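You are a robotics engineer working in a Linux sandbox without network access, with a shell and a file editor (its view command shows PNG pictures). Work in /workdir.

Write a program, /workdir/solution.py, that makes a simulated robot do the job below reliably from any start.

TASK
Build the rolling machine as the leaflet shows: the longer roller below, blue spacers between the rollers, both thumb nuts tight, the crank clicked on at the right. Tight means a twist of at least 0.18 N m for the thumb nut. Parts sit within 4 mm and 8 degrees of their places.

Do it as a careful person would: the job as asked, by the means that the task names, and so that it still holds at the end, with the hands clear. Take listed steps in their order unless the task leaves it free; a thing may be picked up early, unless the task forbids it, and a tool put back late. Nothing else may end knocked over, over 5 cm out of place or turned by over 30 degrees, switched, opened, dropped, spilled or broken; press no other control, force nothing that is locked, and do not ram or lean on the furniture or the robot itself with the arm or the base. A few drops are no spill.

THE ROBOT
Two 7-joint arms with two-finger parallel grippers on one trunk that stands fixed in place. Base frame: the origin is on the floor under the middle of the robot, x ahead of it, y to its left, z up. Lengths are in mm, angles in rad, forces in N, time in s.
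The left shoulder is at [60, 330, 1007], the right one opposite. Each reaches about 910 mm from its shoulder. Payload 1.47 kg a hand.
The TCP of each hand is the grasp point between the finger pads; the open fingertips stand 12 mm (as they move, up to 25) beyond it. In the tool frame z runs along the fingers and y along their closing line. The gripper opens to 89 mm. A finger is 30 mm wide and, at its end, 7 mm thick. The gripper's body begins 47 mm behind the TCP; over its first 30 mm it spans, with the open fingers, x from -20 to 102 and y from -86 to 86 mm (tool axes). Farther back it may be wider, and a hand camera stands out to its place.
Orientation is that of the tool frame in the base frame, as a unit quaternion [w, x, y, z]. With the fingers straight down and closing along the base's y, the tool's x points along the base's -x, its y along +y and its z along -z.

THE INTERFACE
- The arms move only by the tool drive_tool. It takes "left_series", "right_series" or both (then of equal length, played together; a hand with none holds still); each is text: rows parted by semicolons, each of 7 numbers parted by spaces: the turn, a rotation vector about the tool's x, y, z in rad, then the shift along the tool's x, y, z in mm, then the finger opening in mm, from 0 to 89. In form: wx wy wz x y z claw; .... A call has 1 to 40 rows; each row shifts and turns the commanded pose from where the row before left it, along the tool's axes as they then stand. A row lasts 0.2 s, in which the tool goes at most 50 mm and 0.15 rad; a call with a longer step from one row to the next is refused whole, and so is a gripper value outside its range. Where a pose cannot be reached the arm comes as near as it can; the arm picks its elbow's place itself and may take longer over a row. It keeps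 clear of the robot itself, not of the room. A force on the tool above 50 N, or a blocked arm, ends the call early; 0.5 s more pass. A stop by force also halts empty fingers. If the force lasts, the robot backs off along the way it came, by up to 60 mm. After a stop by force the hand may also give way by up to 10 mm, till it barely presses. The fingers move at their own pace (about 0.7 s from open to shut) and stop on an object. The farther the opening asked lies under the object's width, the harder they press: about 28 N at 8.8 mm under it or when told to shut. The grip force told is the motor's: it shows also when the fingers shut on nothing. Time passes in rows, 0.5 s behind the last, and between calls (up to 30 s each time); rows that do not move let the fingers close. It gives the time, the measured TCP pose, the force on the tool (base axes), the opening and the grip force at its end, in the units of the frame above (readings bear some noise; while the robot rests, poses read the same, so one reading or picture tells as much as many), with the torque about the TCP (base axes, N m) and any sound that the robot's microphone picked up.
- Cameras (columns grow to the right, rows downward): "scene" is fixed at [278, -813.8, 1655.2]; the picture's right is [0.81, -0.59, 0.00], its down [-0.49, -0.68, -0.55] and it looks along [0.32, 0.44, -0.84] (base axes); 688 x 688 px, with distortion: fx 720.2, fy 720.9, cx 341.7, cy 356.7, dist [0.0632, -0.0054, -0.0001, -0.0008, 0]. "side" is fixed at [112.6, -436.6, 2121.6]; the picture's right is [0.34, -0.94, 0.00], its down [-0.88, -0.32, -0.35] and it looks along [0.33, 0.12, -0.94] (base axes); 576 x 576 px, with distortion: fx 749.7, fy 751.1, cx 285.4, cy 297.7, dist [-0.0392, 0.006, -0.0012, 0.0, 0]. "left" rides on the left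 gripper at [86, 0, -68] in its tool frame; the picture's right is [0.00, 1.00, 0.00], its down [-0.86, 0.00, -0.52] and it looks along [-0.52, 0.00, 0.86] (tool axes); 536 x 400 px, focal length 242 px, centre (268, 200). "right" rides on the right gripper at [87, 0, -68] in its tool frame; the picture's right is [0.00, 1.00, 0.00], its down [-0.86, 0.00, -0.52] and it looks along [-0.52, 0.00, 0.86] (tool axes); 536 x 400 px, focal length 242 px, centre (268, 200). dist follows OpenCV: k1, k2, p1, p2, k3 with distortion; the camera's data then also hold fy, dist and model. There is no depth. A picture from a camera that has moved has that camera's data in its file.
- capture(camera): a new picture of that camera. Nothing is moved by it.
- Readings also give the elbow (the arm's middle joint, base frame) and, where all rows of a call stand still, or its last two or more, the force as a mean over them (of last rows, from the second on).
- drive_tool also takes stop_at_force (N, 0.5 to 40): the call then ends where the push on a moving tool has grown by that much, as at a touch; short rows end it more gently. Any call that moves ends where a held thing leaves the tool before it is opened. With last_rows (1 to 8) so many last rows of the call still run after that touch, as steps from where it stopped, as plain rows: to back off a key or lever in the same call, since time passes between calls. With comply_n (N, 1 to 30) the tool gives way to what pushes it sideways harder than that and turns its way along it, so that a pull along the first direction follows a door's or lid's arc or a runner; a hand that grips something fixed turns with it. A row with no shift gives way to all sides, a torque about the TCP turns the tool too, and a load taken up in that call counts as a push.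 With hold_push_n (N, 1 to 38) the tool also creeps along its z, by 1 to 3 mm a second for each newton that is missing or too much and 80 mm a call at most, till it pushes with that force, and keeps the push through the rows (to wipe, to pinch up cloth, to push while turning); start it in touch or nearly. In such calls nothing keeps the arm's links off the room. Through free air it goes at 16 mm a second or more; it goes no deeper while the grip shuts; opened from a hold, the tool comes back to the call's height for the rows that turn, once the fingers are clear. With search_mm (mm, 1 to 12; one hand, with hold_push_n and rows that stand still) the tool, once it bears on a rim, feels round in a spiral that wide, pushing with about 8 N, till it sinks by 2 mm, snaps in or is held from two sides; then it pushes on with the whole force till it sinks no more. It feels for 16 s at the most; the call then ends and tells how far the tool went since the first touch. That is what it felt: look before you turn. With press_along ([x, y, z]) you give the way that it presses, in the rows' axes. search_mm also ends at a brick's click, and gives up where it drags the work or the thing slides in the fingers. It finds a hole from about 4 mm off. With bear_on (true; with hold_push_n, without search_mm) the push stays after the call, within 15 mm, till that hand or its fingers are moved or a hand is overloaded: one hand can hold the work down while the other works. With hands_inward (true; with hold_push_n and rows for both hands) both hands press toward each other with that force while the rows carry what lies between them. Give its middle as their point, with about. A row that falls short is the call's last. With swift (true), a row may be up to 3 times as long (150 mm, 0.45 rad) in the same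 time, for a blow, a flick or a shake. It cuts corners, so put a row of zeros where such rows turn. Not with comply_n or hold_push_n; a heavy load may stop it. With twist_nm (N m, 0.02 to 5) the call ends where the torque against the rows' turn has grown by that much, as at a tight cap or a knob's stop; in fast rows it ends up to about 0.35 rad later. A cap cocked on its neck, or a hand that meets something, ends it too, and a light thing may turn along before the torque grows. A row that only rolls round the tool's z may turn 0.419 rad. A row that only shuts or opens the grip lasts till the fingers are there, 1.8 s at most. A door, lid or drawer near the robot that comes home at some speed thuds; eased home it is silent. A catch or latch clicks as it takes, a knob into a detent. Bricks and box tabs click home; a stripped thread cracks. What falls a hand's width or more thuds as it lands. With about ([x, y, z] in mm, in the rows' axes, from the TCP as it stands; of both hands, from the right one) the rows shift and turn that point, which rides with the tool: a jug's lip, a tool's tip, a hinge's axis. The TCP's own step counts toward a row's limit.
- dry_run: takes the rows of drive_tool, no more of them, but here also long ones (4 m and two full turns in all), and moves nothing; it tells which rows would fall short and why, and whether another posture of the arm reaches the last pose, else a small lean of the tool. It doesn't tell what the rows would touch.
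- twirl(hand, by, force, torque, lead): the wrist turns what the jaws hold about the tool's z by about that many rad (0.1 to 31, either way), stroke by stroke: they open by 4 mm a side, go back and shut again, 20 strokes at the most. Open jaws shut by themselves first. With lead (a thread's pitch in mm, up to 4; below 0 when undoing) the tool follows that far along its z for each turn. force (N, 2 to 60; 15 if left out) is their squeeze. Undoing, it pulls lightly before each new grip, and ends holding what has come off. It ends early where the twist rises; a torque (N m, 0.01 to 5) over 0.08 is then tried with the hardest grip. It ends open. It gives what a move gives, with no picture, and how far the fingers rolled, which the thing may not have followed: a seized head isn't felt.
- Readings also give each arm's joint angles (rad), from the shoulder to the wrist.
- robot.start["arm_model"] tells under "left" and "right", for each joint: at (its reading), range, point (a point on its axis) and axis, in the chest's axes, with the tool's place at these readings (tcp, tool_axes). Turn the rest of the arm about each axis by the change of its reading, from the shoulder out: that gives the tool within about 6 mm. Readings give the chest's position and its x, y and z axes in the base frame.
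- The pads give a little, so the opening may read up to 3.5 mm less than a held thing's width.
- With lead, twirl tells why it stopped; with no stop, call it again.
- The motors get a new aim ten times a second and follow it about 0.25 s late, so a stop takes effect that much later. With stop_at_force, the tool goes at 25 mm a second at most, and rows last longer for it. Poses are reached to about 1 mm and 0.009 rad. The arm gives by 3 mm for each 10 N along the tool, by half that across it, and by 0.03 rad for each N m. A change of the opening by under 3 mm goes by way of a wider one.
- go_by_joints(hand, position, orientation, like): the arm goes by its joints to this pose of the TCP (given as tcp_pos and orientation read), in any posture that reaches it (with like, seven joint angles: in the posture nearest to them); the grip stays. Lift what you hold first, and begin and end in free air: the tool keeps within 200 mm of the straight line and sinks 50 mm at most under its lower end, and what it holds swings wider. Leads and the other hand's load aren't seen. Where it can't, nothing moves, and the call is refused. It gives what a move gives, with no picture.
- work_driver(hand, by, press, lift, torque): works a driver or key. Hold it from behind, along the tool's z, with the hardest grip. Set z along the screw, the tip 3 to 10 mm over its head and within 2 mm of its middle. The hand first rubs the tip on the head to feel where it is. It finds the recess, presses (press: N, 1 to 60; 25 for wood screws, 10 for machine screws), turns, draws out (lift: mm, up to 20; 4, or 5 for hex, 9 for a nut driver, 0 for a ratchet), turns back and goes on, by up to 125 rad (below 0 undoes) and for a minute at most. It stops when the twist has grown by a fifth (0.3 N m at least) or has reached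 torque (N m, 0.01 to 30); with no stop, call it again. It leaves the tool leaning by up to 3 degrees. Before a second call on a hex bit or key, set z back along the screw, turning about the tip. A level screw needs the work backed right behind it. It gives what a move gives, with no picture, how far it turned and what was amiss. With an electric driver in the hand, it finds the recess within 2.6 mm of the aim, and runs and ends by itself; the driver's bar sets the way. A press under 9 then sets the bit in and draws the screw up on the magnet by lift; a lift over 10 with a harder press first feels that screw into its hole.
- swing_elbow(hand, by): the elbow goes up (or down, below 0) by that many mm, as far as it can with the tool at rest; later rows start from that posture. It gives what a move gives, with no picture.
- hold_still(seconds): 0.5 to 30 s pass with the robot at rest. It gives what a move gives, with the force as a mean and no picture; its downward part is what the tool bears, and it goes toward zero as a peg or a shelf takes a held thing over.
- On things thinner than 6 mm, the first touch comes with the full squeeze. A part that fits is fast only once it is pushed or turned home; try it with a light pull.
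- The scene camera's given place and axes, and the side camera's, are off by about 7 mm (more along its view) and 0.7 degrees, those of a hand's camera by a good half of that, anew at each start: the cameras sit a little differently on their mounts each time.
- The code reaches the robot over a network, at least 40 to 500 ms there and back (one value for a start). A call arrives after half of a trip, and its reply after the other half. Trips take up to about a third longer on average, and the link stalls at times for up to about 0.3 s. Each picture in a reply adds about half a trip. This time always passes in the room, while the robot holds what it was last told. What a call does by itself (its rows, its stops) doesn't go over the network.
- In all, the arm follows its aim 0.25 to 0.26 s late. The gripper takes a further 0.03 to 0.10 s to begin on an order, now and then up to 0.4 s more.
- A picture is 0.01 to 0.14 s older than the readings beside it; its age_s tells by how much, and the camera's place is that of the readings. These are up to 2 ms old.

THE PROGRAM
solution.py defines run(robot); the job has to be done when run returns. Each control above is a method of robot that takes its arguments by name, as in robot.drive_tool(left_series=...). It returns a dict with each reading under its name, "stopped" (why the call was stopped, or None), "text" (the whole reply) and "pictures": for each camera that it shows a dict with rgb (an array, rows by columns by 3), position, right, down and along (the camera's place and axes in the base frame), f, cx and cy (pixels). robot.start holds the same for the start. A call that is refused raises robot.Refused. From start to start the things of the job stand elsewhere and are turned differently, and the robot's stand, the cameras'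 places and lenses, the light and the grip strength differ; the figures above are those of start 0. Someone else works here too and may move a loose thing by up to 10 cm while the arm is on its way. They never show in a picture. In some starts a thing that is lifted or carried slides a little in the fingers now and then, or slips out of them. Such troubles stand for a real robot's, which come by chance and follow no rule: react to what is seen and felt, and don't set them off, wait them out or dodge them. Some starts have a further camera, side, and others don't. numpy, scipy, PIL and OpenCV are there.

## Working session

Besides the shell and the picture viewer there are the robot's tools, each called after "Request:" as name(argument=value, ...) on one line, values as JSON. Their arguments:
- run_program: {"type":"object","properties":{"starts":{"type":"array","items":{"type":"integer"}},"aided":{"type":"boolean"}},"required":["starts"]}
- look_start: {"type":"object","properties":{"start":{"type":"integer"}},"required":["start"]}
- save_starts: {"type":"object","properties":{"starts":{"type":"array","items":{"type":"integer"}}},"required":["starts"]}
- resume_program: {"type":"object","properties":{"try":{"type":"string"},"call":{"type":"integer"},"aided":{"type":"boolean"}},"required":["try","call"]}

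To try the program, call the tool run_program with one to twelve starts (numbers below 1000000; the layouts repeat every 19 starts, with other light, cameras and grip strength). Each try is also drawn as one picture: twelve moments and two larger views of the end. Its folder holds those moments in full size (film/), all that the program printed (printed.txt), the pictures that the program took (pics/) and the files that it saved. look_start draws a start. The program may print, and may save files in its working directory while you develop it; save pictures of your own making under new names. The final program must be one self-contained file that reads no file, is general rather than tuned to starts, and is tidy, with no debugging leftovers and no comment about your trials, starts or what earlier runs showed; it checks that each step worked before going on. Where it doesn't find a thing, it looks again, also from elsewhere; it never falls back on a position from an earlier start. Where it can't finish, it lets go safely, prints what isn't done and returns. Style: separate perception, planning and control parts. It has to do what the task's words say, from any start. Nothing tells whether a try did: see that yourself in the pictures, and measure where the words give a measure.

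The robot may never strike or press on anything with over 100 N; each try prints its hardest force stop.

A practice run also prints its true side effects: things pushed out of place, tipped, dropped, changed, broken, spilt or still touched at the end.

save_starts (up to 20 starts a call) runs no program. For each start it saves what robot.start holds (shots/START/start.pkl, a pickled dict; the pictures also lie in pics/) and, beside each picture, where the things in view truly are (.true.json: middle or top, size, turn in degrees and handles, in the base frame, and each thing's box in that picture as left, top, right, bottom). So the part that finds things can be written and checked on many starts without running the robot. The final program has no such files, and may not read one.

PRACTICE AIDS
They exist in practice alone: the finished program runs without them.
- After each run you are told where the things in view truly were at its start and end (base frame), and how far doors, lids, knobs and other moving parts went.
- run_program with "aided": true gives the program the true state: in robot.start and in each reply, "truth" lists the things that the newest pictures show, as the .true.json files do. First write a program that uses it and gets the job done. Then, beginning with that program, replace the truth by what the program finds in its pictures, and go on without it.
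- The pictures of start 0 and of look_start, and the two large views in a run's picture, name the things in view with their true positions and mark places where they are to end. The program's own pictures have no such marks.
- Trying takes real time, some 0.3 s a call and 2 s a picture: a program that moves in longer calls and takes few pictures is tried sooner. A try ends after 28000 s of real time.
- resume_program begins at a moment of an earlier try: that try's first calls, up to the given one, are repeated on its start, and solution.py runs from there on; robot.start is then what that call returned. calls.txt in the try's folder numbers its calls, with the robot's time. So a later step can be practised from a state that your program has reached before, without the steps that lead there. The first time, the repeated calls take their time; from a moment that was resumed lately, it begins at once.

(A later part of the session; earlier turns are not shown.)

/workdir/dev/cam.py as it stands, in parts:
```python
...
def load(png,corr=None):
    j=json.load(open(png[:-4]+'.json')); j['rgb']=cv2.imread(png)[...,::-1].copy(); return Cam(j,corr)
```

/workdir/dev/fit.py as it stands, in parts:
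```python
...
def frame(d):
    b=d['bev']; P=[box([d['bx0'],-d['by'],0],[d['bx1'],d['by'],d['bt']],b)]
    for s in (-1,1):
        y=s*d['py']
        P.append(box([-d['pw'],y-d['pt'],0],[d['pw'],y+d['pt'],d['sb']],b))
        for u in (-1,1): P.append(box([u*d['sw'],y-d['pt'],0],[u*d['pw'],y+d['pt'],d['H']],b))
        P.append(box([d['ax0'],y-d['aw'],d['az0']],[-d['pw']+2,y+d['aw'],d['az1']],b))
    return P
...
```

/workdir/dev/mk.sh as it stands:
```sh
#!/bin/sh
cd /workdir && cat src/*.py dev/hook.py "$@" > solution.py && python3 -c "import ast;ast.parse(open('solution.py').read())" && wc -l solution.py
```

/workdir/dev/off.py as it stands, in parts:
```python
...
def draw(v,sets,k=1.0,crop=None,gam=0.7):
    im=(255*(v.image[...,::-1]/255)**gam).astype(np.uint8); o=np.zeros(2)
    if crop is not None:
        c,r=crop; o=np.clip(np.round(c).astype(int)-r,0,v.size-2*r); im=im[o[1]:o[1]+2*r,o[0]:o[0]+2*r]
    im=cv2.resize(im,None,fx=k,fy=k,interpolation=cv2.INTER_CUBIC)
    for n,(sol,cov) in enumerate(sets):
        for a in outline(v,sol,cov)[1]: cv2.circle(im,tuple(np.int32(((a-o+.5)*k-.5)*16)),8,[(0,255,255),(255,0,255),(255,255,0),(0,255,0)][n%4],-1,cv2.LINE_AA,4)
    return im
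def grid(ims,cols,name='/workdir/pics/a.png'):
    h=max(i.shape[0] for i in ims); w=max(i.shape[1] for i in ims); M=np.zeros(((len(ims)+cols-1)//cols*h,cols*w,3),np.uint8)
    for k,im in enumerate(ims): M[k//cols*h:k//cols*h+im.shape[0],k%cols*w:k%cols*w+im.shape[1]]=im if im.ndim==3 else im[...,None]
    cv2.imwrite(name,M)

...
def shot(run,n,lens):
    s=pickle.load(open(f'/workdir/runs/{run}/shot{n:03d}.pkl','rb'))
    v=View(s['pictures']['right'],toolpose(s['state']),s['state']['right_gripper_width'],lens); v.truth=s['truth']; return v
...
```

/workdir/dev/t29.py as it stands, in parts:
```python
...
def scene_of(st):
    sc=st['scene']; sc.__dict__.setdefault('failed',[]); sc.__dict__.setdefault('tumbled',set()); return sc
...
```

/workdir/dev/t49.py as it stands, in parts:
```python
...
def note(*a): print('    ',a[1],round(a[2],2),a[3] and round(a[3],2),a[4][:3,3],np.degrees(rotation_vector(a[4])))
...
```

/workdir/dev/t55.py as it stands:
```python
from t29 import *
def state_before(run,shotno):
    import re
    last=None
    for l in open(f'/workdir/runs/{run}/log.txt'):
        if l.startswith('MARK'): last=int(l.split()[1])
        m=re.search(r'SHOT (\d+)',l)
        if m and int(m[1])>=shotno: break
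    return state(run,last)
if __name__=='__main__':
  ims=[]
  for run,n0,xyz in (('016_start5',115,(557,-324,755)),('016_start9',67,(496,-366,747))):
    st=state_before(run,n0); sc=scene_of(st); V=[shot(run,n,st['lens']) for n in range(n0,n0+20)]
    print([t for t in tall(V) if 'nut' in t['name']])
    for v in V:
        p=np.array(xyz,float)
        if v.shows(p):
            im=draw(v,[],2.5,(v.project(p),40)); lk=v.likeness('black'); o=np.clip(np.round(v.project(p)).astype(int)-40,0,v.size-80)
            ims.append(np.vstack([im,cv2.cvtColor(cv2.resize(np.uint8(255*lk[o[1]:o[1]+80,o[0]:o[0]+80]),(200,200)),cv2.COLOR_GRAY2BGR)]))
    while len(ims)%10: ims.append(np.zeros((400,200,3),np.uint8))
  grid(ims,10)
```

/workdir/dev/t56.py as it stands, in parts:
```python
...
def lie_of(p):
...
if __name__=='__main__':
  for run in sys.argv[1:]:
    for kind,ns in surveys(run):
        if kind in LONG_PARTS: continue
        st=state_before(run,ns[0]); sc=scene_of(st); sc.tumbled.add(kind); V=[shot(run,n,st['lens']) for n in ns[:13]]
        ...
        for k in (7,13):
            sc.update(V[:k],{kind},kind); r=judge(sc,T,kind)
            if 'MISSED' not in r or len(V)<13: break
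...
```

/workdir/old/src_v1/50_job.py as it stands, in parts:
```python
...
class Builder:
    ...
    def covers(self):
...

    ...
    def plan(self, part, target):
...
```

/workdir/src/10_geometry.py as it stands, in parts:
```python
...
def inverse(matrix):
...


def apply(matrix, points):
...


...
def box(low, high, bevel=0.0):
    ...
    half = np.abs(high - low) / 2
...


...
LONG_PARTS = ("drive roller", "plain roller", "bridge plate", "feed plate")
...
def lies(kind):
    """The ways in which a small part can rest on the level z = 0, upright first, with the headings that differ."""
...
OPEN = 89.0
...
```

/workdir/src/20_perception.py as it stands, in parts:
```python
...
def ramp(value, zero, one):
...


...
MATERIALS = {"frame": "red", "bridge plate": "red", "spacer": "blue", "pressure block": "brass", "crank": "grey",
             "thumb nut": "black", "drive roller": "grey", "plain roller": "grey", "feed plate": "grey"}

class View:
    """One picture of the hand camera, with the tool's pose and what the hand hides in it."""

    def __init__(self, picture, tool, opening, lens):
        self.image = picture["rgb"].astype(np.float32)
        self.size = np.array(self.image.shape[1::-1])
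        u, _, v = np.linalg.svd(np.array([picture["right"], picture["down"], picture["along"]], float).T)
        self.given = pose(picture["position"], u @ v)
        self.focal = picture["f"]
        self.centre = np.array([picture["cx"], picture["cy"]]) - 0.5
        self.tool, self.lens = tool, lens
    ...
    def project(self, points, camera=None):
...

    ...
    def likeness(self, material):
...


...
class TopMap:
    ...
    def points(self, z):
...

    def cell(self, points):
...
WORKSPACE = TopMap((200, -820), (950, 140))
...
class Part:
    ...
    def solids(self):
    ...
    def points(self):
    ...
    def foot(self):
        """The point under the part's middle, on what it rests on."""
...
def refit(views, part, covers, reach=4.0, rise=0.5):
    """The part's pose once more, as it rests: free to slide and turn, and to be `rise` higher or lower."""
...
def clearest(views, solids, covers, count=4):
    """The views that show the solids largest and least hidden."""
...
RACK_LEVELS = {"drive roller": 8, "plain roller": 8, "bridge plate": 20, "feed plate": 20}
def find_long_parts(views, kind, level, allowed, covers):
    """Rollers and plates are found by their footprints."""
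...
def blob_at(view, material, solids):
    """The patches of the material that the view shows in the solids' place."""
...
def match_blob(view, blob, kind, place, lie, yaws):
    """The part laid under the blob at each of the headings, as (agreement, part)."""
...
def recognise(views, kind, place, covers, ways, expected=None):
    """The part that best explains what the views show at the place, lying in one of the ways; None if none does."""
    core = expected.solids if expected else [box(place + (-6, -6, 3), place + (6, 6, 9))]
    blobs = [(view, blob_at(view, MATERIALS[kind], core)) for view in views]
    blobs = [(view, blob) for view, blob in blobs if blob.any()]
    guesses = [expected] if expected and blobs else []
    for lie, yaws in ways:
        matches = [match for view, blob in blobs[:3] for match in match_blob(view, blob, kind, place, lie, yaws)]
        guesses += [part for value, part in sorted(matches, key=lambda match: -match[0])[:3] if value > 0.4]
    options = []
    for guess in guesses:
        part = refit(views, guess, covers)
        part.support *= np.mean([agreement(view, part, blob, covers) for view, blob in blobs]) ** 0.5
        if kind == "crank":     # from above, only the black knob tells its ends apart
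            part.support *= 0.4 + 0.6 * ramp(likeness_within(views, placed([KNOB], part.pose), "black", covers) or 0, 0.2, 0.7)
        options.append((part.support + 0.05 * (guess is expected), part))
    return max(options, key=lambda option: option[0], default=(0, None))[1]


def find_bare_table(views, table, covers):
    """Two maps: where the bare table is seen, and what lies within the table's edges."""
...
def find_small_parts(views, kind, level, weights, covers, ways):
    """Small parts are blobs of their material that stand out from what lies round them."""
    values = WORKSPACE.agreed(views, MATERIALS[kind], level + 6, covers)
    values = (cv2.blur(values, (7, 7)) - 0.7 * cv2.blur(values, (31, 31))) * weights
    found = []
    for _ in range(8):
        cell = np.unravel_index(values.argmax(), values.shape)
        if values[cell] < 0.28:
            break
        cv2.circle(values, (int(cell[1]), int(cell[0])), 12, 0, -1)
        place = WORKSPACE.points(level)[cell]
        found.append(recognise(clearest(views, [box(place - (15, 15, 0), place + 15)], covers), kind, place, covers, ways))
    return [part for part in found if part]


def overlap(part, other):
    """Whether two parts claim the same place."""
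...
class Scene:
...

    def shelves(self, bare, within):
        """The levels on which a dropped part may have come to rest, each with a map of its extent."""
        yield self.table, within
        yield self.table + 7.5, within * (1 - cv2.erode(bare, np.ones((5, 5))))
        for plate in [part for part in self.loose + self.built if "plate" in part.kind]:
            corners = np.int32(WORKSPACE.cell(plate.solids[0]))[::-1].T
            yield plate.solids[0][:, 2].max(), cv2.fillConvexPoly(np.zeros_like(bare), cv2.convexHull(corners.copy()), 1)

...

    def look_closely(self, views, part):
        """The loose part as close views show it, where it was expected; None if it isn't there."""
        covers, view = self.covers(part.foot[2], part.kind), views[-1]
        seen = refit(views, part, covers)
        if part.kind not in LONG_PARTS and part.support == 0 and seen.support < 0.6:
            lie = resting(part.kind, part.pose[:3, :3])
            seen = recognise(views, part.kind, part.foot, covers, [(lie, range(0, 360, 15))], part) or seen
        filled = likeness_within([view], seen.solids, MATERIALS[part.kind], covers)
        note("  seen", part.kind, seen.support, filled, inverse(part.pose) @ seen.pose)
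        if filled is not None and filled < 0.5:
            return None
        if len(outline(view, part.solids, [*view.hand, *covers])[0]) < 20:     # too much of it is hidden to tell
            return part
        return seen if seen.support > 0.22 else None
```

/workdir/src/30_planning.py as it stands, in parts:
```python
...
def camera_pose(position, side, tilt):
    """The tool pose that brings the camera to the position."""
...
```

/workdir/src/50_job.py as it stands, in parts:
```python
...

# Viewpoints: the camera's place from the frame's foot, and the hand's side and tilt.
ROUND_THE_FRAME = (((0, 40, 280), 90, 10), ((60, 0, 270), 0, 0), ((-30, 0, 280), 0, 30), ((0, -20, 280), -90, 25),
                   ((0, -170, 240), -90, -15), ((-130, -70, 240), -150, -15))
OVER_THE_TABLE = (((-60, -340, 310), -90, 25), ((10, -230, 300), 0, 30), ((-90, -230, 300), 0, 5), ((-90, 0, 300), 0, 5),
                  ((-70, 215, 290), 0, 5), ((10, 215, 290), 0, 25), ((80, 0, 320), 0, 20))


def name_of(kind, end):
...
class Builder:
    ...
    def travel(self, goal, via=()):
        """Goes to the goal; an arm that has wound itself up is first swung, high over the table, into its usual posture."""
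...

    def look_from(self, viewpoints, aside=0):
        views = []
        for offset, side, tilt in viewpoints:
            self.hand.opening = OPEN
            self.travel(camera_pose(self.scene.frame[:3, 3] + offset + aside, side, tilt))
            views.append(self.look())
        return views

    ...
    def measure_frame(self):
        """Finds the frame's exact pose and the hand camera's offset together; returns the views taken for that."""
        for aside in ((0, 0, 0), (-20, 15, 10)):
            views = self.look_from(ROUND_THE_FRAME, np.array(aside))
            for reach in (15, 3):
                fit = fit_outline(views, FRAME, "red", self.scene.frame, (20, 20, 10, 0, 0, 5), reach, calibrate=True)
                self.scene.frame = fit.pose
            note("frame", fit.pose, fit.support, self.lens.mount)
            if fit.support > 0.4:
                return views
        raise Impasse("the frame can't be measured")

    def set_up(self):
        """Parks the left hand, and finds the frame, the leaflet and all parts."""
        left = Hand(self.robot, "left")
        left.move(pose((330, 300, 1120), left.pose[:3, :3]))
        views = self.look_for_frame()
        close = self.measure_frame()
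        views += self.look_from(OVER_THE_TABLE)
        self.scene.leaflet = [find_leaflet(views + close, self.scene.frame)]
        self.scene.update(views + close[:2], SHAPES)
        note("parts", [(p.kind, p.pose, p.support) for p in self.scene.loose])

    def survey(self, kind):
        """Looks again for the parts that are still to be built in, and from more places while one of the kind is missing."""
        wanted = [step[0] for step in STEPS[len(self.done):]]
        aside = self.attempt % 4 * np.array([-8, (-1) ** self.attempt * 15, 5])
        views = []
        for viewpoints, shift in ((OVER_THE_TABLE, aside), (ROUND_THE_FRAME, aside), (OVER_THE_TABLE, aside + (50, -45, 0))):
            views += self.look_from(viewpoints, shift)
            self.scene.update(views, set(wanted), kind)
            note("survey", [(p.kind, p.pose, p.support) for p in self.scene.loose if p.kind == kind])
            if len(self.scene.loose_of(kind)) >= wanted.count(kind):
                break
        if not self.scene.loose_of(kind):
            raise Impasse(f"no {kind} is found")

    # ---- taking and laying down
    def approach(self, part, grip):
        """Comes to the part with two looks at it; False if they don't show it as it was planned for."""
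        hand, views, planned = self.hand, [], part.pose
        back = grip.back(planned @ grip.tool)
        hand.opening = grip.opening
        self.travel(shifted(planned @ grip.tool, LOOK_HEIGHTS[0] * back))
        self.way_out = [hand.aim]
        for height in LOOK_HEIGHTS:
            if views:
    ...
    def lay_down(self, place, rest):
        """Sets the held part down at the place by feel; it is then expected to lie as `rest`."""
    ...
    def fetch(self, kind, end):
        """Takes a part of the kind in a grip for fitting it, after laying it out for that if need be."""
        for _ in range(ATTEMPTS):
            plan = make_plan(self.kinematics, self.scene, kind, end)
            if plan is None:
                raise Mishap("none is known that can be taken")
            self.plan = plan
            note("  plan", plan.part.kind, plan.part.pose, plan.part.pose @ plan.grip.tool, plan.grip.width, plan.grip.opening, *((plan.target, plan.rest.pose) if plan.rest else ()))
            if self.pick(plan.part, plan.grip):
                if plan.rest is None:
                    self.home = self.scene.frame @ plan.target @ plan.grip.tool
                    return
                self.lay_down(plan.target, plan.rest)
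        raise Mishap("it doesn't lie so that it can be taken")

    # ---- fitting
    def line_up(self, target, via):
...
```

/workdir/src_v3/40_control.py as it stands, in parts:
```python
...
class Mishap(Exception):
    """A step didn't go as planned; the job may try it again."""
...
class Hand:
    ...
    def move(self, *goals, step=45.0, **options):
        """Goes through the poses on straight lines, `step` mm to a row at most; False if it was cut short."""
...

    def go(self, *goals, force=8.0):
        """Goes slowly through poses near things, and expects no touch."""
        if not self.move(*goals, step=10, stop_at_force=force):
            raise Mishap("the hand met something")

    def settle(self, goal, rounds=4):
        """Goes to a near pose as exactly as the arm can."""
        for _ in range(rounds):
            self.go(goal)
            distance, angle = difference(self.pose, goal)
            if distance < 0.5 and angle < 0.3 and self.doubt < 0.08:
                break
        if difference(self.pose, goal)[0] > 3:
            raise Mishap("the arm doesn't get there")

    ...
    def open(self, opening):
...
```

```bash
cd /workdir && for s in 2 5; do n=$(grep -n "met something" runs/016_start$s/log.txt | cut -d: -f1); sed -n "$((n-14)),$((n+3))p" runs/016_start$s/log.txt | cut -c1-260; echo; done; python3 - <<'E'
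import pickle
s=pickle.load(open('/workdir/runs/016_start2/shot010.pkl','rb'))
print([t for t in s['truth'] if 'rack' in t['name']])
E
```

```text
      #253 SHOT 51
survey ((pressure block <[ 356.7 -140.9  747.4] [65.2 75.3 75.3]> 0.70) (pressure block <[ 463.7 -194.3  759.6] [ 3.5 90.  -3.5]> 0.44))
  plan pressure block <[ 356.7 -140.9  747.4] [65.2 75.3 75.3]> <[ 365.6 -139.7  767.4] [179.5  12.9   0. ]> 23.80 39.80 <[ 483.  -495.7  747.3] [78.2 53.  53. ]> <[ 483.  -495.7  747.3] [78.2 53.  53. ]>
      #254 drive_tool 7  t 458.20 (363.80 -139.20 838.80) F (-0.20 0.10 -0.50) M (0.01 -0.01 0.00) w 40.10 0.10 q [ 0.4 -0.2  0.1  2.6  0.   0.7  0.4]  
      #255 SHOT 52
  seen pressure block 0.93 0.75 <[-0.  -0.1 -0.3] [ 0.  -0.3 -0. ]>
    SHOW 30
      #256 drive_tool 5 {'stop_at_force': 8.0} t 460.90 (366.00 -140.10 796.90) F (0.10 -0.90 -0.80) M (0.00 0.00 0.02) w 40.10 0.20 q [ 0.4 -0.   0.1  2.6  0.   0.5  0.4]  
      #257 SHOT 53
  seen pressure block 0.85 0.88 <[-0.2 -0.4 -0. ] [ 0.  -0.1 -0. ]>
    SHOW 31
      #258 drive_tool 1 {'stop_at_force': 8.0} t 462.30 (364.90 -139.70 790.20) F (-0.20 -0.50 0.10) M (-0.04 0.03 0.00) w 40.10 0.20 q [ 0.4 -0.   0.1  2.6  0.   0.5  0.4]  
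      #259 drive_tool 1 {'stop_at_force': 8.0} t 463.30 (366.20 -140.10 790.40) F (-0.10 1.70 -0.70) M (-0.03 0.00 0.01) w 40.10 0.20 q [ 0.4 -0.   0.1  2.6  0.   0.5  0.4]  
      #260 drive_tool 3 {'stop_at_force': 5} t 465.10 (365.50 -139.80 771.40) F (-0.30 -1.50 1.50) M (0.00 0.02 0.00) w 40.10 0.00 q [ 0.4  0.1  0.1  2.7 -0.   0.4  0.4] stopped in row 3 (right hand): the force on the tool changed by as much as was asked; the 
MISHAP pressure block 1 the hand met something
      #261 drive_tool 7 {'stop_at_force': 15} t 468.40 (364.10 -139.40 837.50) F (0.50 -0.20 0.40) M (0.03 -0.01 -0.01) w 40.10 0.00 q [ 0.4 -0.1  0.2  2.6  0.   0.7  0.4]  
      #262 drive_tool 14  t 472.70 (435.80 -506.70 962.40) F (-0.50 0.20 -0.20) M (0.00 -0.02 0.00) w 88.80 0.10 q [-0.4 -0.3  0.2  2.4 -0.5  0.9  1.6]  
      #263 SHOT 54

MARK 251
STEP (pressure block -1)
  plan pressure block <[ 571.9 -297.   747.9] [0.  0.  8.3]> <[ 568.2 -297.5  778.7] [-175.4  -12.7  -30.9]> 13.80 23.80 <[ 589.2 -550.9  740.3] [  0.    0.  -21.7]> <[ 589.2 -550.9  740.3] [  0.    0.  -21.7]>
      #252 drive_tool 12  t 521.60 (546.40 -300.80 845.20) F (-0.50 -0.30 0.00) M (0.00 -0.03 0.00) w 23.30 0.00 q [ 0.3  0.1 -0.2  2.5  0.2  0.2 -0.2]  
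      #253 SHOT 52
  seen pressure block 0.51 0.75 <[ 1.  -0.4 -0.1] [ 0.  0. -1.]>
    SHOW 30
      #254 drive_tool 5 {'stop_at_force': 8.0} t 524.60 (557.60 -298.90 805.70) F (0.90 0.40 0.40) M (-0.04 0.01 -0.02) w 23.30 0.00 q [ 0.3  0.2 -0.2  2.4  0.4  0.1 -0.4]  
      #255 SHOT 53
  seen pressure block 0.60 0.77 <[-0.   0.4 -0.1] [ 0.   0.  -1.6]>
    SHOW 31
      #256 drive_tool 1 {'stop_at_force': 8.0} t 526.40 (561.00 -299.40 800.70) F (-0.30 -1.50 -0.50) M (0.00 -0.02 0.03) w 23.30 0.10 q [ 0.3  0.3 -0.2  2.4  0.4  0.1 -0.4]  
      #257 drive_tool 1 {'stop_at_force': 8.0} t 527.60 (560.00 -298.00 800.20) F (-0.40 1.20 0.20) M (-0.01 -0.01 -0.03) w 23.30 0.10 q [ 0.3  0.3 -0.2  2.4  0.4  0.1 -0.4]  
      #258 drive_tool 3 {'stop_at_force': 5} t 529.40 (566.30 -297.30 786.80) F (-1.00 -0.90 1.40) M (-0.01 0.01 0.00) w 23.30 0.10 q [ 0.3  0.3 -0.1  2.4  0.4  0.1 -0.4] stopped in row 3 (right hand): the force on the tool changed by as much as was asked; the
MISHAP pressure block -1 the hand met something
      #259 drive_tool 7 {'stop_at_force': 15} t 532.60 (544.70 -301.60 843.00) F (0.20 1.10 1.60) M (-0.01 0.00 0.03) w 23.30 0.00 q [ 0.3  0.1 -0.3  2.5  0.2  0.2 -0.3]  
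      #260 drive_tool 15  t 536.50 (540.80 -602.40 956.00) F (-1.40 -0.70 -0.40) M (-0.01 0.03 -0.02) w 88.40 0.20 q [ 0.1  0.2 -0.5  1.9 -0.4  0.9  1.4]  
      #261 SHOT 54

[]
```

```bash
cd /workdir && python3 - <<'E'
p='src/40_control.py'; s=open(p).read()
old=s[s.index('    def go(self'):s.index('    def settle(')]
new='''    def go(self, goal, force=8.0):
        """Goes slowly to a pose near things, and expects no touch; a single stop may be the arm's own jolt."""
        if not any(self.move(goal, step=10, stop_at_force=force) for _ in range(2)):
            raise Mishap("the hand met something")

'''
s=s.replace(old,new); open(p,'w').write(s)
p='src/50_job.py'; s=open(p).read()
s=s.replace('''                  ((-70, 215, 290), 0, 5), ((10, 215, 290), 0, 25), ((80, 0, 320), 0, 20))
''','''                  ((-70, 215, 290), 0, 5), ((10, 215, 290), 0, 25), ((80, 0, 320), 0, 20))
ROUND_A_PART = (((0, -110, 135), -90, -5), ((0, 0, 170), -45, 30), ((110, 0, 135), 0, -5))
''')
s=s.replace('''# Viewpoints: the camera's place from the frame's foot, and the hand's side and tilt.''','''# Viewpoints: the camera's place from the foot of the frame or part, and the hand's side and tilt.''')
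s=s.replace('''    def look_from(self, viewpoints, aside=0):
        views = []
        for offset, side, tilt in viewpoints:
            self.hand.opening = OPEN
            self.travel(camera_pose(self.scene.frame[:3, 3] + offset + aside, side, tilt))
''','''    def look_from(self, viewpoints, origin):
        views = []
        for offset, side, tilt in viewpoints:
            self.hand.opening = OPEN
            self.travel(camera_pose(origin + offset, side, tilt))
''')
s=s.replace('self.look_from(ROUND_THE_FRAME, np.array(aside))','self.look_from(ROUND_THE_FRAME, self.scene.frame[:3, 3] + aside)')
s=s.replace('views += self.look_from(OVER_THE_TABLE)','views += self.look_from(OVER_THE_TABLE, self.scene.frame[:3, 3])')
s=s.replace('views += self.look_from(viewpoints, shift)','views += self.look_from(viewpoints, self.scene.frame[:3, 3] + shift)')
s=s.replace('''    # ---- taking and laying down
''','''    def inspect(self, part):
        """Looks from three sides how a part really lies that has been laid on a bare spot."""
        views = self.look_from(ROUND_A_PART, part.foot)
        seen = recognise(views, part.kind, part.foot, self.scene.covers(part.foot[2], part.kind), lies(part.kind), part)
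        note("  inspected", part.pose, *((seen.pose, seen.support) if seen else ()))
        if seen and seen.support > 0.3:
            part.pose, part.support = seen.pose, seen.support

    # ---- taking and laying down
''')
s=s.replace('''                self.lay_down(plan.target, plan.rest)
        raise''','''                self.lay_down(plan.target, plan.rest)
                if plan.part.kind in self.scene.tumbled:
                    self.inspect(plan.rest)
        raise''')
open(p,'w').write(s)
E
grep -n "\.go(" src/50_job.py | wc -l; cat /tmp/a.txt /tmp/b.txt
```

```text
12
016_start2:45 n7 press 0.44 d3 end WRONG(up) [-40, 54, 17] ; 0.70 d2 side FALSE [([4.0, -139.0, -0.0], 0.26)] (20s)
016_start2:54 n7 press 0.49 d3 end WRONG(up) [-40, 54, 17] ; 0.64 d1 side FALSE [([75.0, 185.0, 7.0], 0.21)] (28s)
016_start2:81 n7 press 0.52 d2 end FALSE [([4.0, -139.0, -0.0], 0.29)] (18s)
016_start2:117 n13 crank MISSED [-84, -237, -730] side (86s)
016_start5:39 n7 press 0.73 d2 up ; 0.55 d1 up (16s)
016_start5:54 n7 press 0.47 d3 end WRONG(up) [-37, 5, 17] (6s)
016_start5:70 n7 press 0.66 d2 end (9s)
016_start5:91 n7 thumb 0.53 d3 side WRONG(down) [-52, -23, 15] ; 0.64 d2 up FALSE [([130.0, -240.0, 0.0], 0.43)] (30s)
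016_start5:115 n7 thumb 0.56 d2 side WRONG(down) [-52, -23, 15] FALSE [([130.0, -240.0, 0.0], 0.41)] (19s)
016_start5:142 n7 crank 0.61 d2 side (73s)
016_start9:39 n7 press 0.71 d0 side ; 0.79 d0 side (18s)
016_start9:67 n7 thumb 0.73 d1 up FALSE [([-5.0, -214.0, 0.0], 0.34)] (25s)
016_start9:94 n7 crank 0.63 d4 side (73s)
013_start16:25 n7 space 0.80 d1 up (9s)
013_start16:32 n7 space 0.82 d1 up (8s)
013_start16:39 n7 space 0.86 d1 up (8s)
013_start16:46 n7 space 0.81 d1 up (11s)
013_start16:53 n7 space 0.84 d1 up (9s)
013_start16:60 n7 space 0.88 d1 up (8s)
013_start16:67 n7 space 0.86 d1 up (9s)
013_start17:47 n7 thumb 0.59 d2 up ; 0.72 d2 up FALSE [([133.0, -230.0, 0.0], 0.34)] (33s)
013_start17:69 n7 crank 0.74 d1 side (68s)
013_start17:87 n7 crank 0.71 d1 up (69s)
013_start17:103 n7 crank 0.67 d2 up (46s)
013_start17:115 n7 crank 0.72 d2 up (57s)
013_start17:129 n7 crank 0.67 d2 up (67s)
013_start17:145 n7 crank 0.72 d2 up (50s)
013_start17:161 n7 crank 0.71 d2 up (41s)
013_start18:49 n7 thumb 0.74 d2 up FALSE [([57.0, -186.0, 0.0], 0.49)] (17s)
014_start17:59 n7 crank 0.64 d2 side (61s)
014_start19:22 n7 space 0.83 d1 up ; 0.81 d1 up (14s)
014_start19:48 n7 press 0.72 d2 up (8s)
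```

```bash
tail -n +20 /tmp/b.txt
```

```text
014_start20:61 n7 crank 0.66 d1 up (62s)
014_start24:26 n7 space 0.85 d2 up (7s)
014_start24:51 n7 press 0.77 d2 up FALSE [([77.0, 339.0, -0.0], 0.54)] (9s)
015_start28:38 n7 press 0.69 d1 side (9s)
015_start28:48 n7 press 0.66 d1 side (8s)
015_start28:58 n7 press 0.55 d1 side (8s)
015_start28:68 n7 press 0.68 d1 side (8s)
015_start30:38 n7 press 0.68 d1 up FALSE [([-1.0, -202.0, 7.0], 0.23)] (15s)
015_start30:48 n7 press 0.76 d1 up FALSE [([-1.0, -200.0, -0.0], 0.28)] (16s)
015_start30:56 n7 press 0.78 d1 up (8s)
015_start30:64 n7 press 0.81 d1 up FALSE [([-1.0, -203.0, 7.0], 0.3), ([96.0, 183.0, 8.0], 0.2)] (13s)
015_start30:72 n7 press 0.81 d1 up FALSE [([103.0, 143.0, -0.0], 0.38)] (18s)
015_start30:80 n7 press 0.76 d1 up FALSE [([-1.0, -201.0, 8.0], 0.28)] (15s)
015_start30:88 n7 press 0.79 d1 up FALSE [([107.0, 145.0, 0.0], 0.32), ([75.0, 314.0, -0.0], 0.22)] (18s)
015_start32:38 n7 press 0.72 d0 up (12s)
015_start32:57 n7 thumb 0.75 d1 up ; 0.62 d1 up FALSE [([99.0, -246.0, 0.0], 0.39)] (30s)
015_start32:82 n7 crank 0.47 d3 side (75s)
015_start32:90 n7 crank 0.66 d3 side (84s)
015_start32:98 n7 crank 0.55 d3 side (74s)
015_start32:106 n7 crank 0.55 d3 side (92s)
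015_start32:114 n7 crank 0.49 d3 side (84s)
```

```bash
cd /workdir/dev && pkill -f t56.py; cat > t57.py <<'E'
from t56 import *
import off
ims=[]
for a in sys.argv[1:]:
    run,n0,kind,x,y,z=a.split(':'); n0=int(n0); kind=kind.replace('_',' ')
    st=state_before(run,n0); sc=scene_of(st); V=[shot(run,n,st['lens']) for n in range(n0,n0+7)]
    place=apply(sc.frame,(float(x),float(y),float(z))); cov=sc.covers(place[2],kind)
    vs=clearest(V,[box(place-(15,15,0),place+15)],cov)
    rs=[recognise(vs,kind,place,cov,[w]) for w in lies(kind)]
    print(a,[(lie_of(r),round(float(r.support),2),round(float(refit(vs,r,cov).support),2)) for r in rs if r])
    row=[]
    for v in vs:
        c=v.project(place+(0,0,8)); o=np.clip(np.round(c).astype(int)-30,0,v.size-60)
        b=blob_at(v,MATERIALS[kind],[box(place+(-6,-6,3),place+(6,6,9))])
        row+=[draw(v,[(r.solids,v.hand+cov) for r in rs if r],4,(c,30)),cv2.resize(np.uint8(127*b+127*v.likeness(MATERIALS[kind]))[o[1]:o[1]+60,o[0]:o[0]+60],(240,240),interpolation=0)]
    ims+=row+[np.zeros((240,240,3),np.uint8)]*(8-len(row))
grid(ims,8)
E
OMP_NUM_THREADS=1 python3 t57.py 016_start2:45:pressure_block:-40:54:7.5 016_start5:54:pressure_block:-37:5:7.5 016_start5:115:thumb_nut:-52:-23:7.5 016_start5:115:thumb_nut:-52:-23:0 014_start24:51:pressure_block:77:339:0 016_start2:81:pressure_block:4:-139:0 015_start30:72:pressure_block:103:143:0
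```

```text
016_start2:45:pressure_block:-40:54:7.5 [('up', 0.39, 0.59), ('side', 0.25, 0.39), ('end', 0.35, 0.48)]
016_start5:54:pressure_block:-37:5:7.5 [('up', 0.53, 0.68), ('side', 0.32, 0.44), ('end', 0.46, 0.53)]
016_start5:115:thumb_nut:-52:-23:7.5 [('up', 0.49, 0.58), ('down', 0.68, 0.74), ('side', 0.28, 0.31)]
016_start5:115:thumb_nut:-52:-23:0 [('up', 0.43, 0.54), ('down', 0.31, 0.38), ('side', 0.56, 0.63)]
014_start24:51:pressure_block:77:339:0 []
016_start2:81:pressure_block:4:-139:0 [('up', 0.26, 0.35), ('side', 0.26, 0.37), ('end', 0.26, 0.32)]
015_start30:72:pressure_block:103:143:0 [('up', 0.0, 0.0), ('side', 0.0, 0.0), ('end', 0.0, 0.0)]
```

View /workdir/pics/a.png

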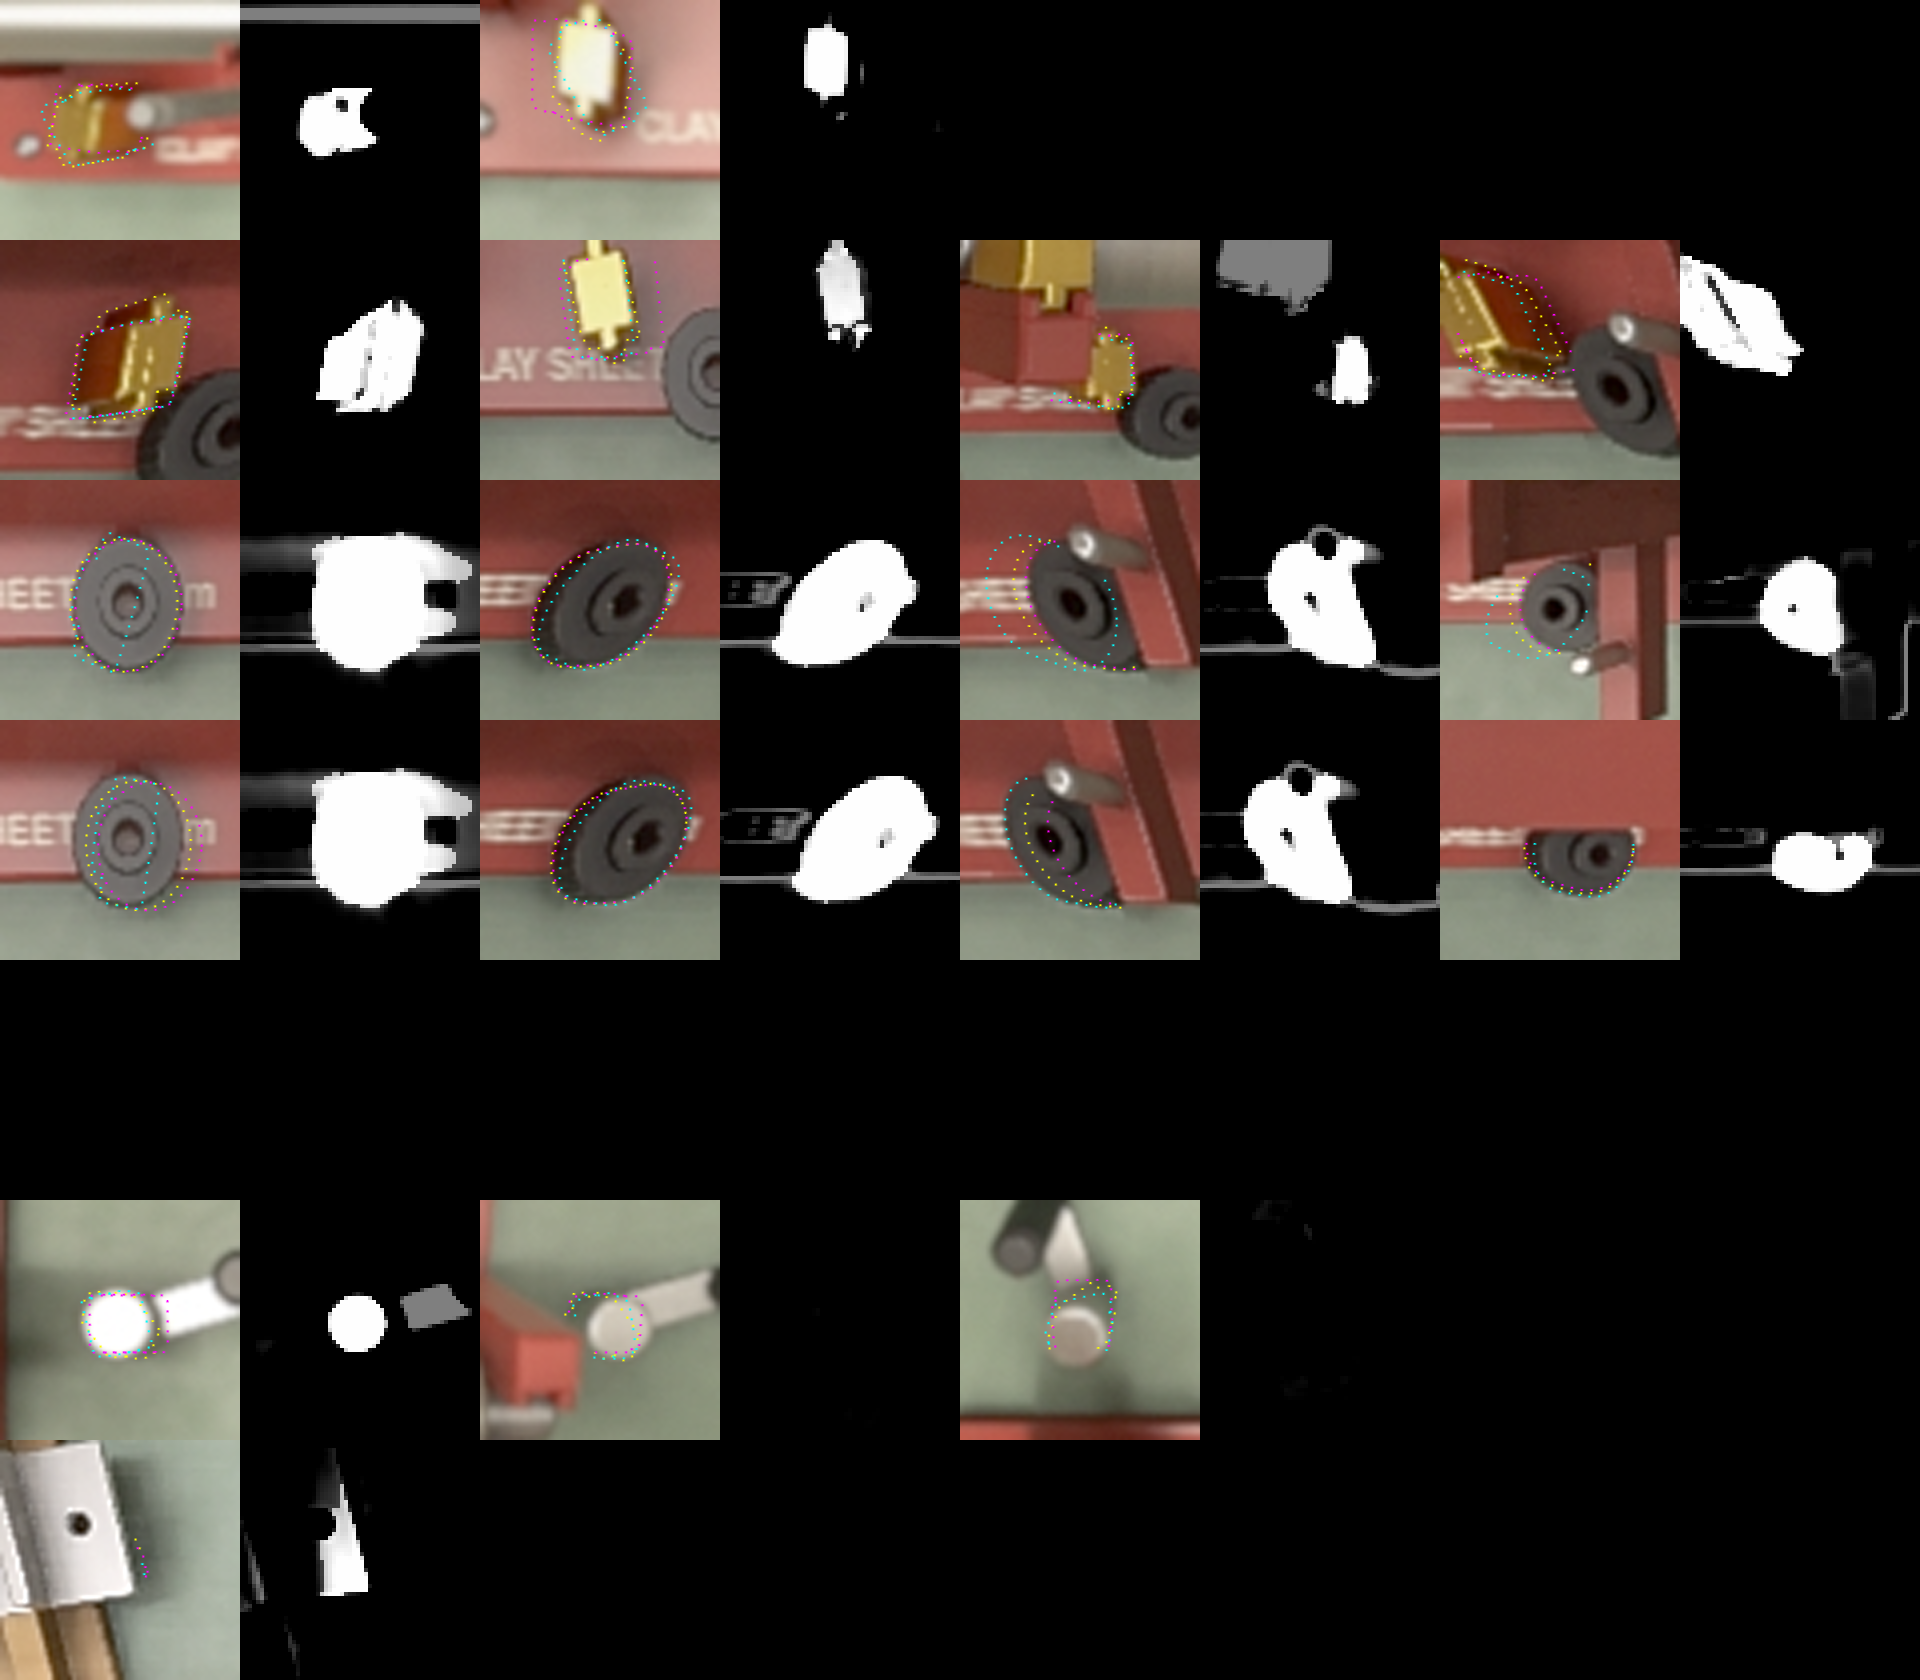

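```bash
cd /workdir && python3 - <<'E'
p='src/20_perception.py'; s=open(p).read()
s=s.replace('''    blobs = [(view, blob_at(view, MATERIALS[kind], core)) for view in views]
    blobs = [(view, blob) for view, blob in blobs if blob.any()]
    guesses = [expected] if expected and blobs else []
    for lie, yaws in ways:
        matches = [match for view, blob in blobs[:3] for match in match_blob(view, blob, kind, place, lie, yaws)]
''','''    blobs = [(view, blob_at(view, MATERIALS[kind], core)) for view in views]
    shown = [(view, blob) for view, blob in blobs if blob.any()]
    guesses = [expected] if expected and shown else []
    for lie, yaws in ways:
        matches = [match for view, blob in shown[:3] for match in match_blob(view, blob, kind, place, lie, yaws)]
''')
s=s.replace('''        found.append(recognise(clearest(views, [box(place - (15, 15, 0), place + 15)], covers), kind, place, covers, ways))
    return [part for part in found if part]
''','''        part = recognise(clearest(views, [box(place - (15, 15, 0), place + 15)], covers), kind, place, covers, ways)
        if part and part.support > 0.2 and len(ways) > 1:       # once more, with the views that suit its exact place
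            part = recognise(clearest(views, part.solids, covers, 6), kind, np.r_[part.foot[:2], level], covers, ways, part)
        found += [part] if part else []
    return found
''')
s=s.replace('''        options.append((part.support + 0.05 * (guess is expected), part))
    return max(options, key=lambda option: option[0], default=(0, None))[1]
''','''        options.append(part)
    return max(options, key=lambda part: part.support, default=None)
''')
old=s[s.index('    def shelves('):s.index('    def look_closely')]
new='''    def shelves(self, bare, off_frame):
        """The levels on which a dropped part may have come to rest, each with a map of its extent."""
        within = np.uint8(self.room > 6)
        yield self.table, within * off_frame
        yield self.table + 7.5, within * (1 - cv2.erode(bare, np.ones((5, 5))))
        for plate in [part for part in self.loose + self.built if "plate" in part.kind]:
            corners = np.int32(WORKSPACE.cell(plate.solids[0]))[::-1].T
            yield plate.solids[0][:, 2].max(), cv2.fillConvexPoly(np.zeros_like(bare), cv2.convexHull(corners.copy()), 1)

    def add(self, found):
        """Takes on the parts that are seen well enough and don't claim another's place, the best seen first."""
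        for part in sorted(found, key=lambda part: -part.support):
            if part.support > LEAST_SUPPORT[MATERIALS[part.kind]] and not any(overlap(part, other) for other in self.loose):
                self.loose.append(part)

    def update(self, views, kinds, missed=None):
        """Finds the loose parts of these kinds anew; one of the kind `missed` is also sought in unusual places."""
        self.loose, table = [], self.table
        bare, within = find_bare_table(views, table, self.covers(table, None))
        self.room = cv2.distanceTransform(within, cv2.DIST_L2, 3) * WORKSPACE.CELL
        off_frame = np.any(np.abs(apply(inverse(self.frame), WORKSPACE.points(0))[..., :2]) > (60, 100), axis=-1)
        in_the_open = off_frame * (self.room > 6) * ramp(cv2.blur(np.float32(bare | 1 - within), (45, 45)), 0.35, 0.5)

        def long_parts(kind):
            for level in [table + RACK_LEVELS[kind], table] if kind == missed else [table + RACK_LEVELS[kind]]:
                yield from find_long_parts(views, kind, level, off_frame & (self.room > 25), self.covers(level, kind))

        def small_parts(kind):
            ways = lies(kind) if kind in self.tumbled else lies(kind)[:1]
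            for level, weights in self.shelves(bare, off_frame) if kind == missed else [(table, in_the_open)]:
                yield from find_small_parts(views, kind, level, weights, self.covers(level, kind), ways)

        self.add([part for kind in kinds if kind in LONG_PARTS for part in long_parts(kind)])
        self.add([part for kind in kinds if kind not in LONG_PARTS for part in small_parts(kind)])

'''
s=s.replace(old,new)
s=s.replace('''

class View:''','''
LEAST_SUPPORT = {"red": 0.3, "blue": 0.2, "brass": 0.22, "grey": 0.27, "black": 0.35}


class View:''',1)
open(p,'w').write(s)
E
cd dev; sed -i 's/if kind in LONG_PARTS: continue/if kind in LONG_PARTS or (kind=="crank" and len(seen_crank)>0): continue\n        seen_crank+=[1]*(kind=="crank")/; s/  for run in sys.argv\[1:\]:/  for run in sys.argv[1:]:\n    seen_crank=[]/; s/sc.update(V\[:k\],{kind},kind)/sc.update(V[:k],{a for a,_ in STEPS[len(sc.built):]},kind)/' t56.py; sed -n 28,45p t56.py
export OMP_NUM_THREADS=1; (timeout 560 python3 t56.py 016_start5 016_start9 > /tmp/a.txt 2>&1 & timeout 560 python3 t56.py 016_start2 015_start30 015_start28 > /tmp/b.txt 2>&1; wait); cat /tmp/a.txt /tmp/b.txt
```

```text
    for t in T:
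        n={'gap spacer':'spacer'}.get(t['name'],t['name'])
        if n!=kind or any(p.kind==n and np.linalg.norm(mid(p)-t['centre'])<12 for p in sc.built): continue
        m=[p for p in sc.loose if p.kind==n and np.linalg.norm(mid(p)-t['centre'])<12]; used+=m
        loc=apply(inverse(sc.frame),t['centre']).round().astype(int).tolist()
        out.append((f'{m[0].support:.2f} d{np.linalg.norm(mid(m[0])-t["centre"]):.0f} {lie_of(m[0])}'+('' if lie_of(m[0])==true_lie(t) else f' WRONG({true_lie(t)}) {loc}')) if m else f'MISSED {loc} {true_lie(t)}')
    f=[(apply(inverse(sc.frame),p.foot).round().tolist(),round(float(p.support),2)) for p in sc.loose if p.kind==kind and p not in used]
    return ' ; '.join(out)+(f' FALSE {f}' if f else '')
if __name__=='__main__':
  for run in sys.argv[1:]:
    seen_crank=[]
    for kind,ns in surveys(run):
        if kind in LONG_PARTS or (kind=="crank" and len(seen_crank)>0): continue
        seen_crank+=[1]*(kind=="crank")
        st=state_before(run,ns[0]); sc=scene_of(st); sc.tumbled.add(kind); V=[shot(run,n,st['lens']) for n in ns[:13]]
        if not sc.leaflet: continue
        T=tall(V); t0=time.time()
        for k in (7,13):
016_start5:39 n7 press 0.75 d2 up ; 0.54 d1 up (56s)
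016_start5:54 n7 press 0.56 d1 up (41s)
016_start5:70 n7 press 0.65 d2 end (51s)
016_start5:91 n7 thumb 0.67 d2 down ; 0.65 d2 up (53s)
016_start5:115 n7 thumb 0.69 d2 down (32s)
016_start5:142 n7 crank 0.62 d2 side (101s)
016_start9:39 n7 press 0.71 d0 side ; 0.78 d0 side (60s)
016_start9:67 n7 thumb 0.74 d1 up (41s)
016_start9:94 n7 crank 0.63 d4 side (80s)
016_start2:45 n7 press 0.44 d3 end WRONG(up) [-40, 54, 17] ; 0.73 d2 side (47s)
016_start2:54 n7 press 0.51 d3 end WRONG(up) [-40, 54, 17] ; 0.65 d1 side (69s)
016_start2:81 n7 press 0.53 d2 end (51s)
016_start2:117 n13 crank MISSED [-84, -237, -730] side (61s)
015_start30:38 n7 press 0.72 d1 up (31s)
015_start30:48 n7 press 0.78 d1 up (35s)
015_start30:56 n7 press 0.75 d1 up (26s)
015_start30:64 n7 press 0.82 d1 up (32s)
015_start30:72 n7 press 0.80 d1 up (33s)
015_start30:80 n7 press 0.78 d1 up (33s)
015_start30:88 n7 press 0.76 d1 up (31s)
015_start28:38 n7 press 0.69 d1 side (22s)
015_start28:48 n7 press 0.65 d1 side (30s)
015_start28:58 n7 press 0.58 d1 side (26s)
015_start28:68 n7 press 0.65 d1 side (26s)
```

```bash
cd /workdir/dev; export OMP_NUM_THREADS=1; (timeout 570 python3 t29.py 014_start19 014_start20 014_start22 015_start31 015_start33 013_start10 013_start7 > /tmp/a.txt 2>&1 & timeout 570 python3 t29.py 011_start14 011_start15 014_start17 015_start25 016_start2 016_start5 016_start9 > /tmp/b.txt 2>&1; wait); cat /tmp/a.txt /tmp/b.txt; sh mk.sh dev/scatter.py
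```

```text
014_start19 34 drive 0.58 plain 0.47 bridg 0.73 feed  0.80 space 0.84 press 0.63 space 0.85 press 0.66 crank 0.50 thumb 0.58 thumb 0.50 | FALSE []
014_start20 30 drive 0.56 plain 0.33 bridg 0.88 feed  0.90 space 0.81 press 0.61 space 0.90 press 0.68 crank 0.70 thumb 0.62 thumb 0.61 | FALSE []
014_start22 24 drive 0.61 plain 0.46 bridg 0.87 feed  0.86 space 0.87 press 0.74 space 0.92 press 0.78 crank 0.74 thumb 0.63 thumb 0.54 | FALSE []
015_start31 29 drive 0.69 plain 0.39 bridg 0.85 feed  0.79 space 0.85 press 0.73 space 0.90 press 0.85 crank 0.69 thumb 0.73 thumb 0.61 | FALSE []
015_start33 26 drive 0.59 plain 0.41 bridg 0.68 feed  0.72 space 0.83 press 0.73 space 0.80 press 0.59 crank 0.65 thumb 0.60 thumb 0.55 | FALSE []
013_start10 29 drive 0.66 plain 0.57 bridg 0.76 feed  0.59 space 0.90 press 0.78 space 0.86 press 0.73 crank 0.67 thumb 0.59 thumb 0.65 | FALSE [('pressure block', [420.0, 104.0, 740.0], np.float64(0.27))]
013_start7 28 drive 0.67 plain 0.48 bridg 0.80 feed  0.78 space 0.89 press 0.66 space 0.90 press 0.75 crank 0.73 thumb 0.85 thumb 0.55 | FALSE []
011_start14 28 drive 0.52 plain 0.42 bridg 0.79 feed  0.86 space 0.87 press 0.79 space 0.93 press 0.80 crank 0.73 thumb 0.71 thumb 0.76 | FALSE []
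011_start15 24 drive 0.65 plain 0.52 bridg 0.44 feed  0.66 space 0.84 press 0.56 space 0.91 press 0.54 crank 0.64 thumb 0.73 thumb 0.62 | FALSE []
014_start17 29 drive 0.62 plain 0.54 bridg 0.76 feed  0.67 space 0.88 press 0.74 space 0.89 press 0.67 crank 0.70 thumb 0.64 thumb 0.74 | FALSE []
015_start25 30 drive 0.60 plain 0.40 bridg 0.85 feed  0.83 space 0.88 press 0.81 space 0.88 press 0.83 crank 0.71 thumb 0.68 thumb 0.58 | FALSE []
016_start2 29 drive 0.67 plain 0.48 bridg 0.67 feed  0.71 space 0.90 press 0.77 space 0.88 press 0.68 crank 0.73 thumb 0.90 thumb 0.67 | FALSE []
016_start5 31 drive 0.64 plain 0.46 bridg 0.89 feed  0.79 space 0.92 press 0.72 space 0.82 press 0.76 crank 0.72 thumb 0.83 thumb 0.74 | FALSE []
016_start9 29 drive 0.69 plain 0.43 bridg 0.81 feed  0.80 space 0.91 press 0.77 space 0.89 press 0.76 crank 0.74 thumb 0.73 thumb 0.79 | FALSE []
1876 solution.py
```

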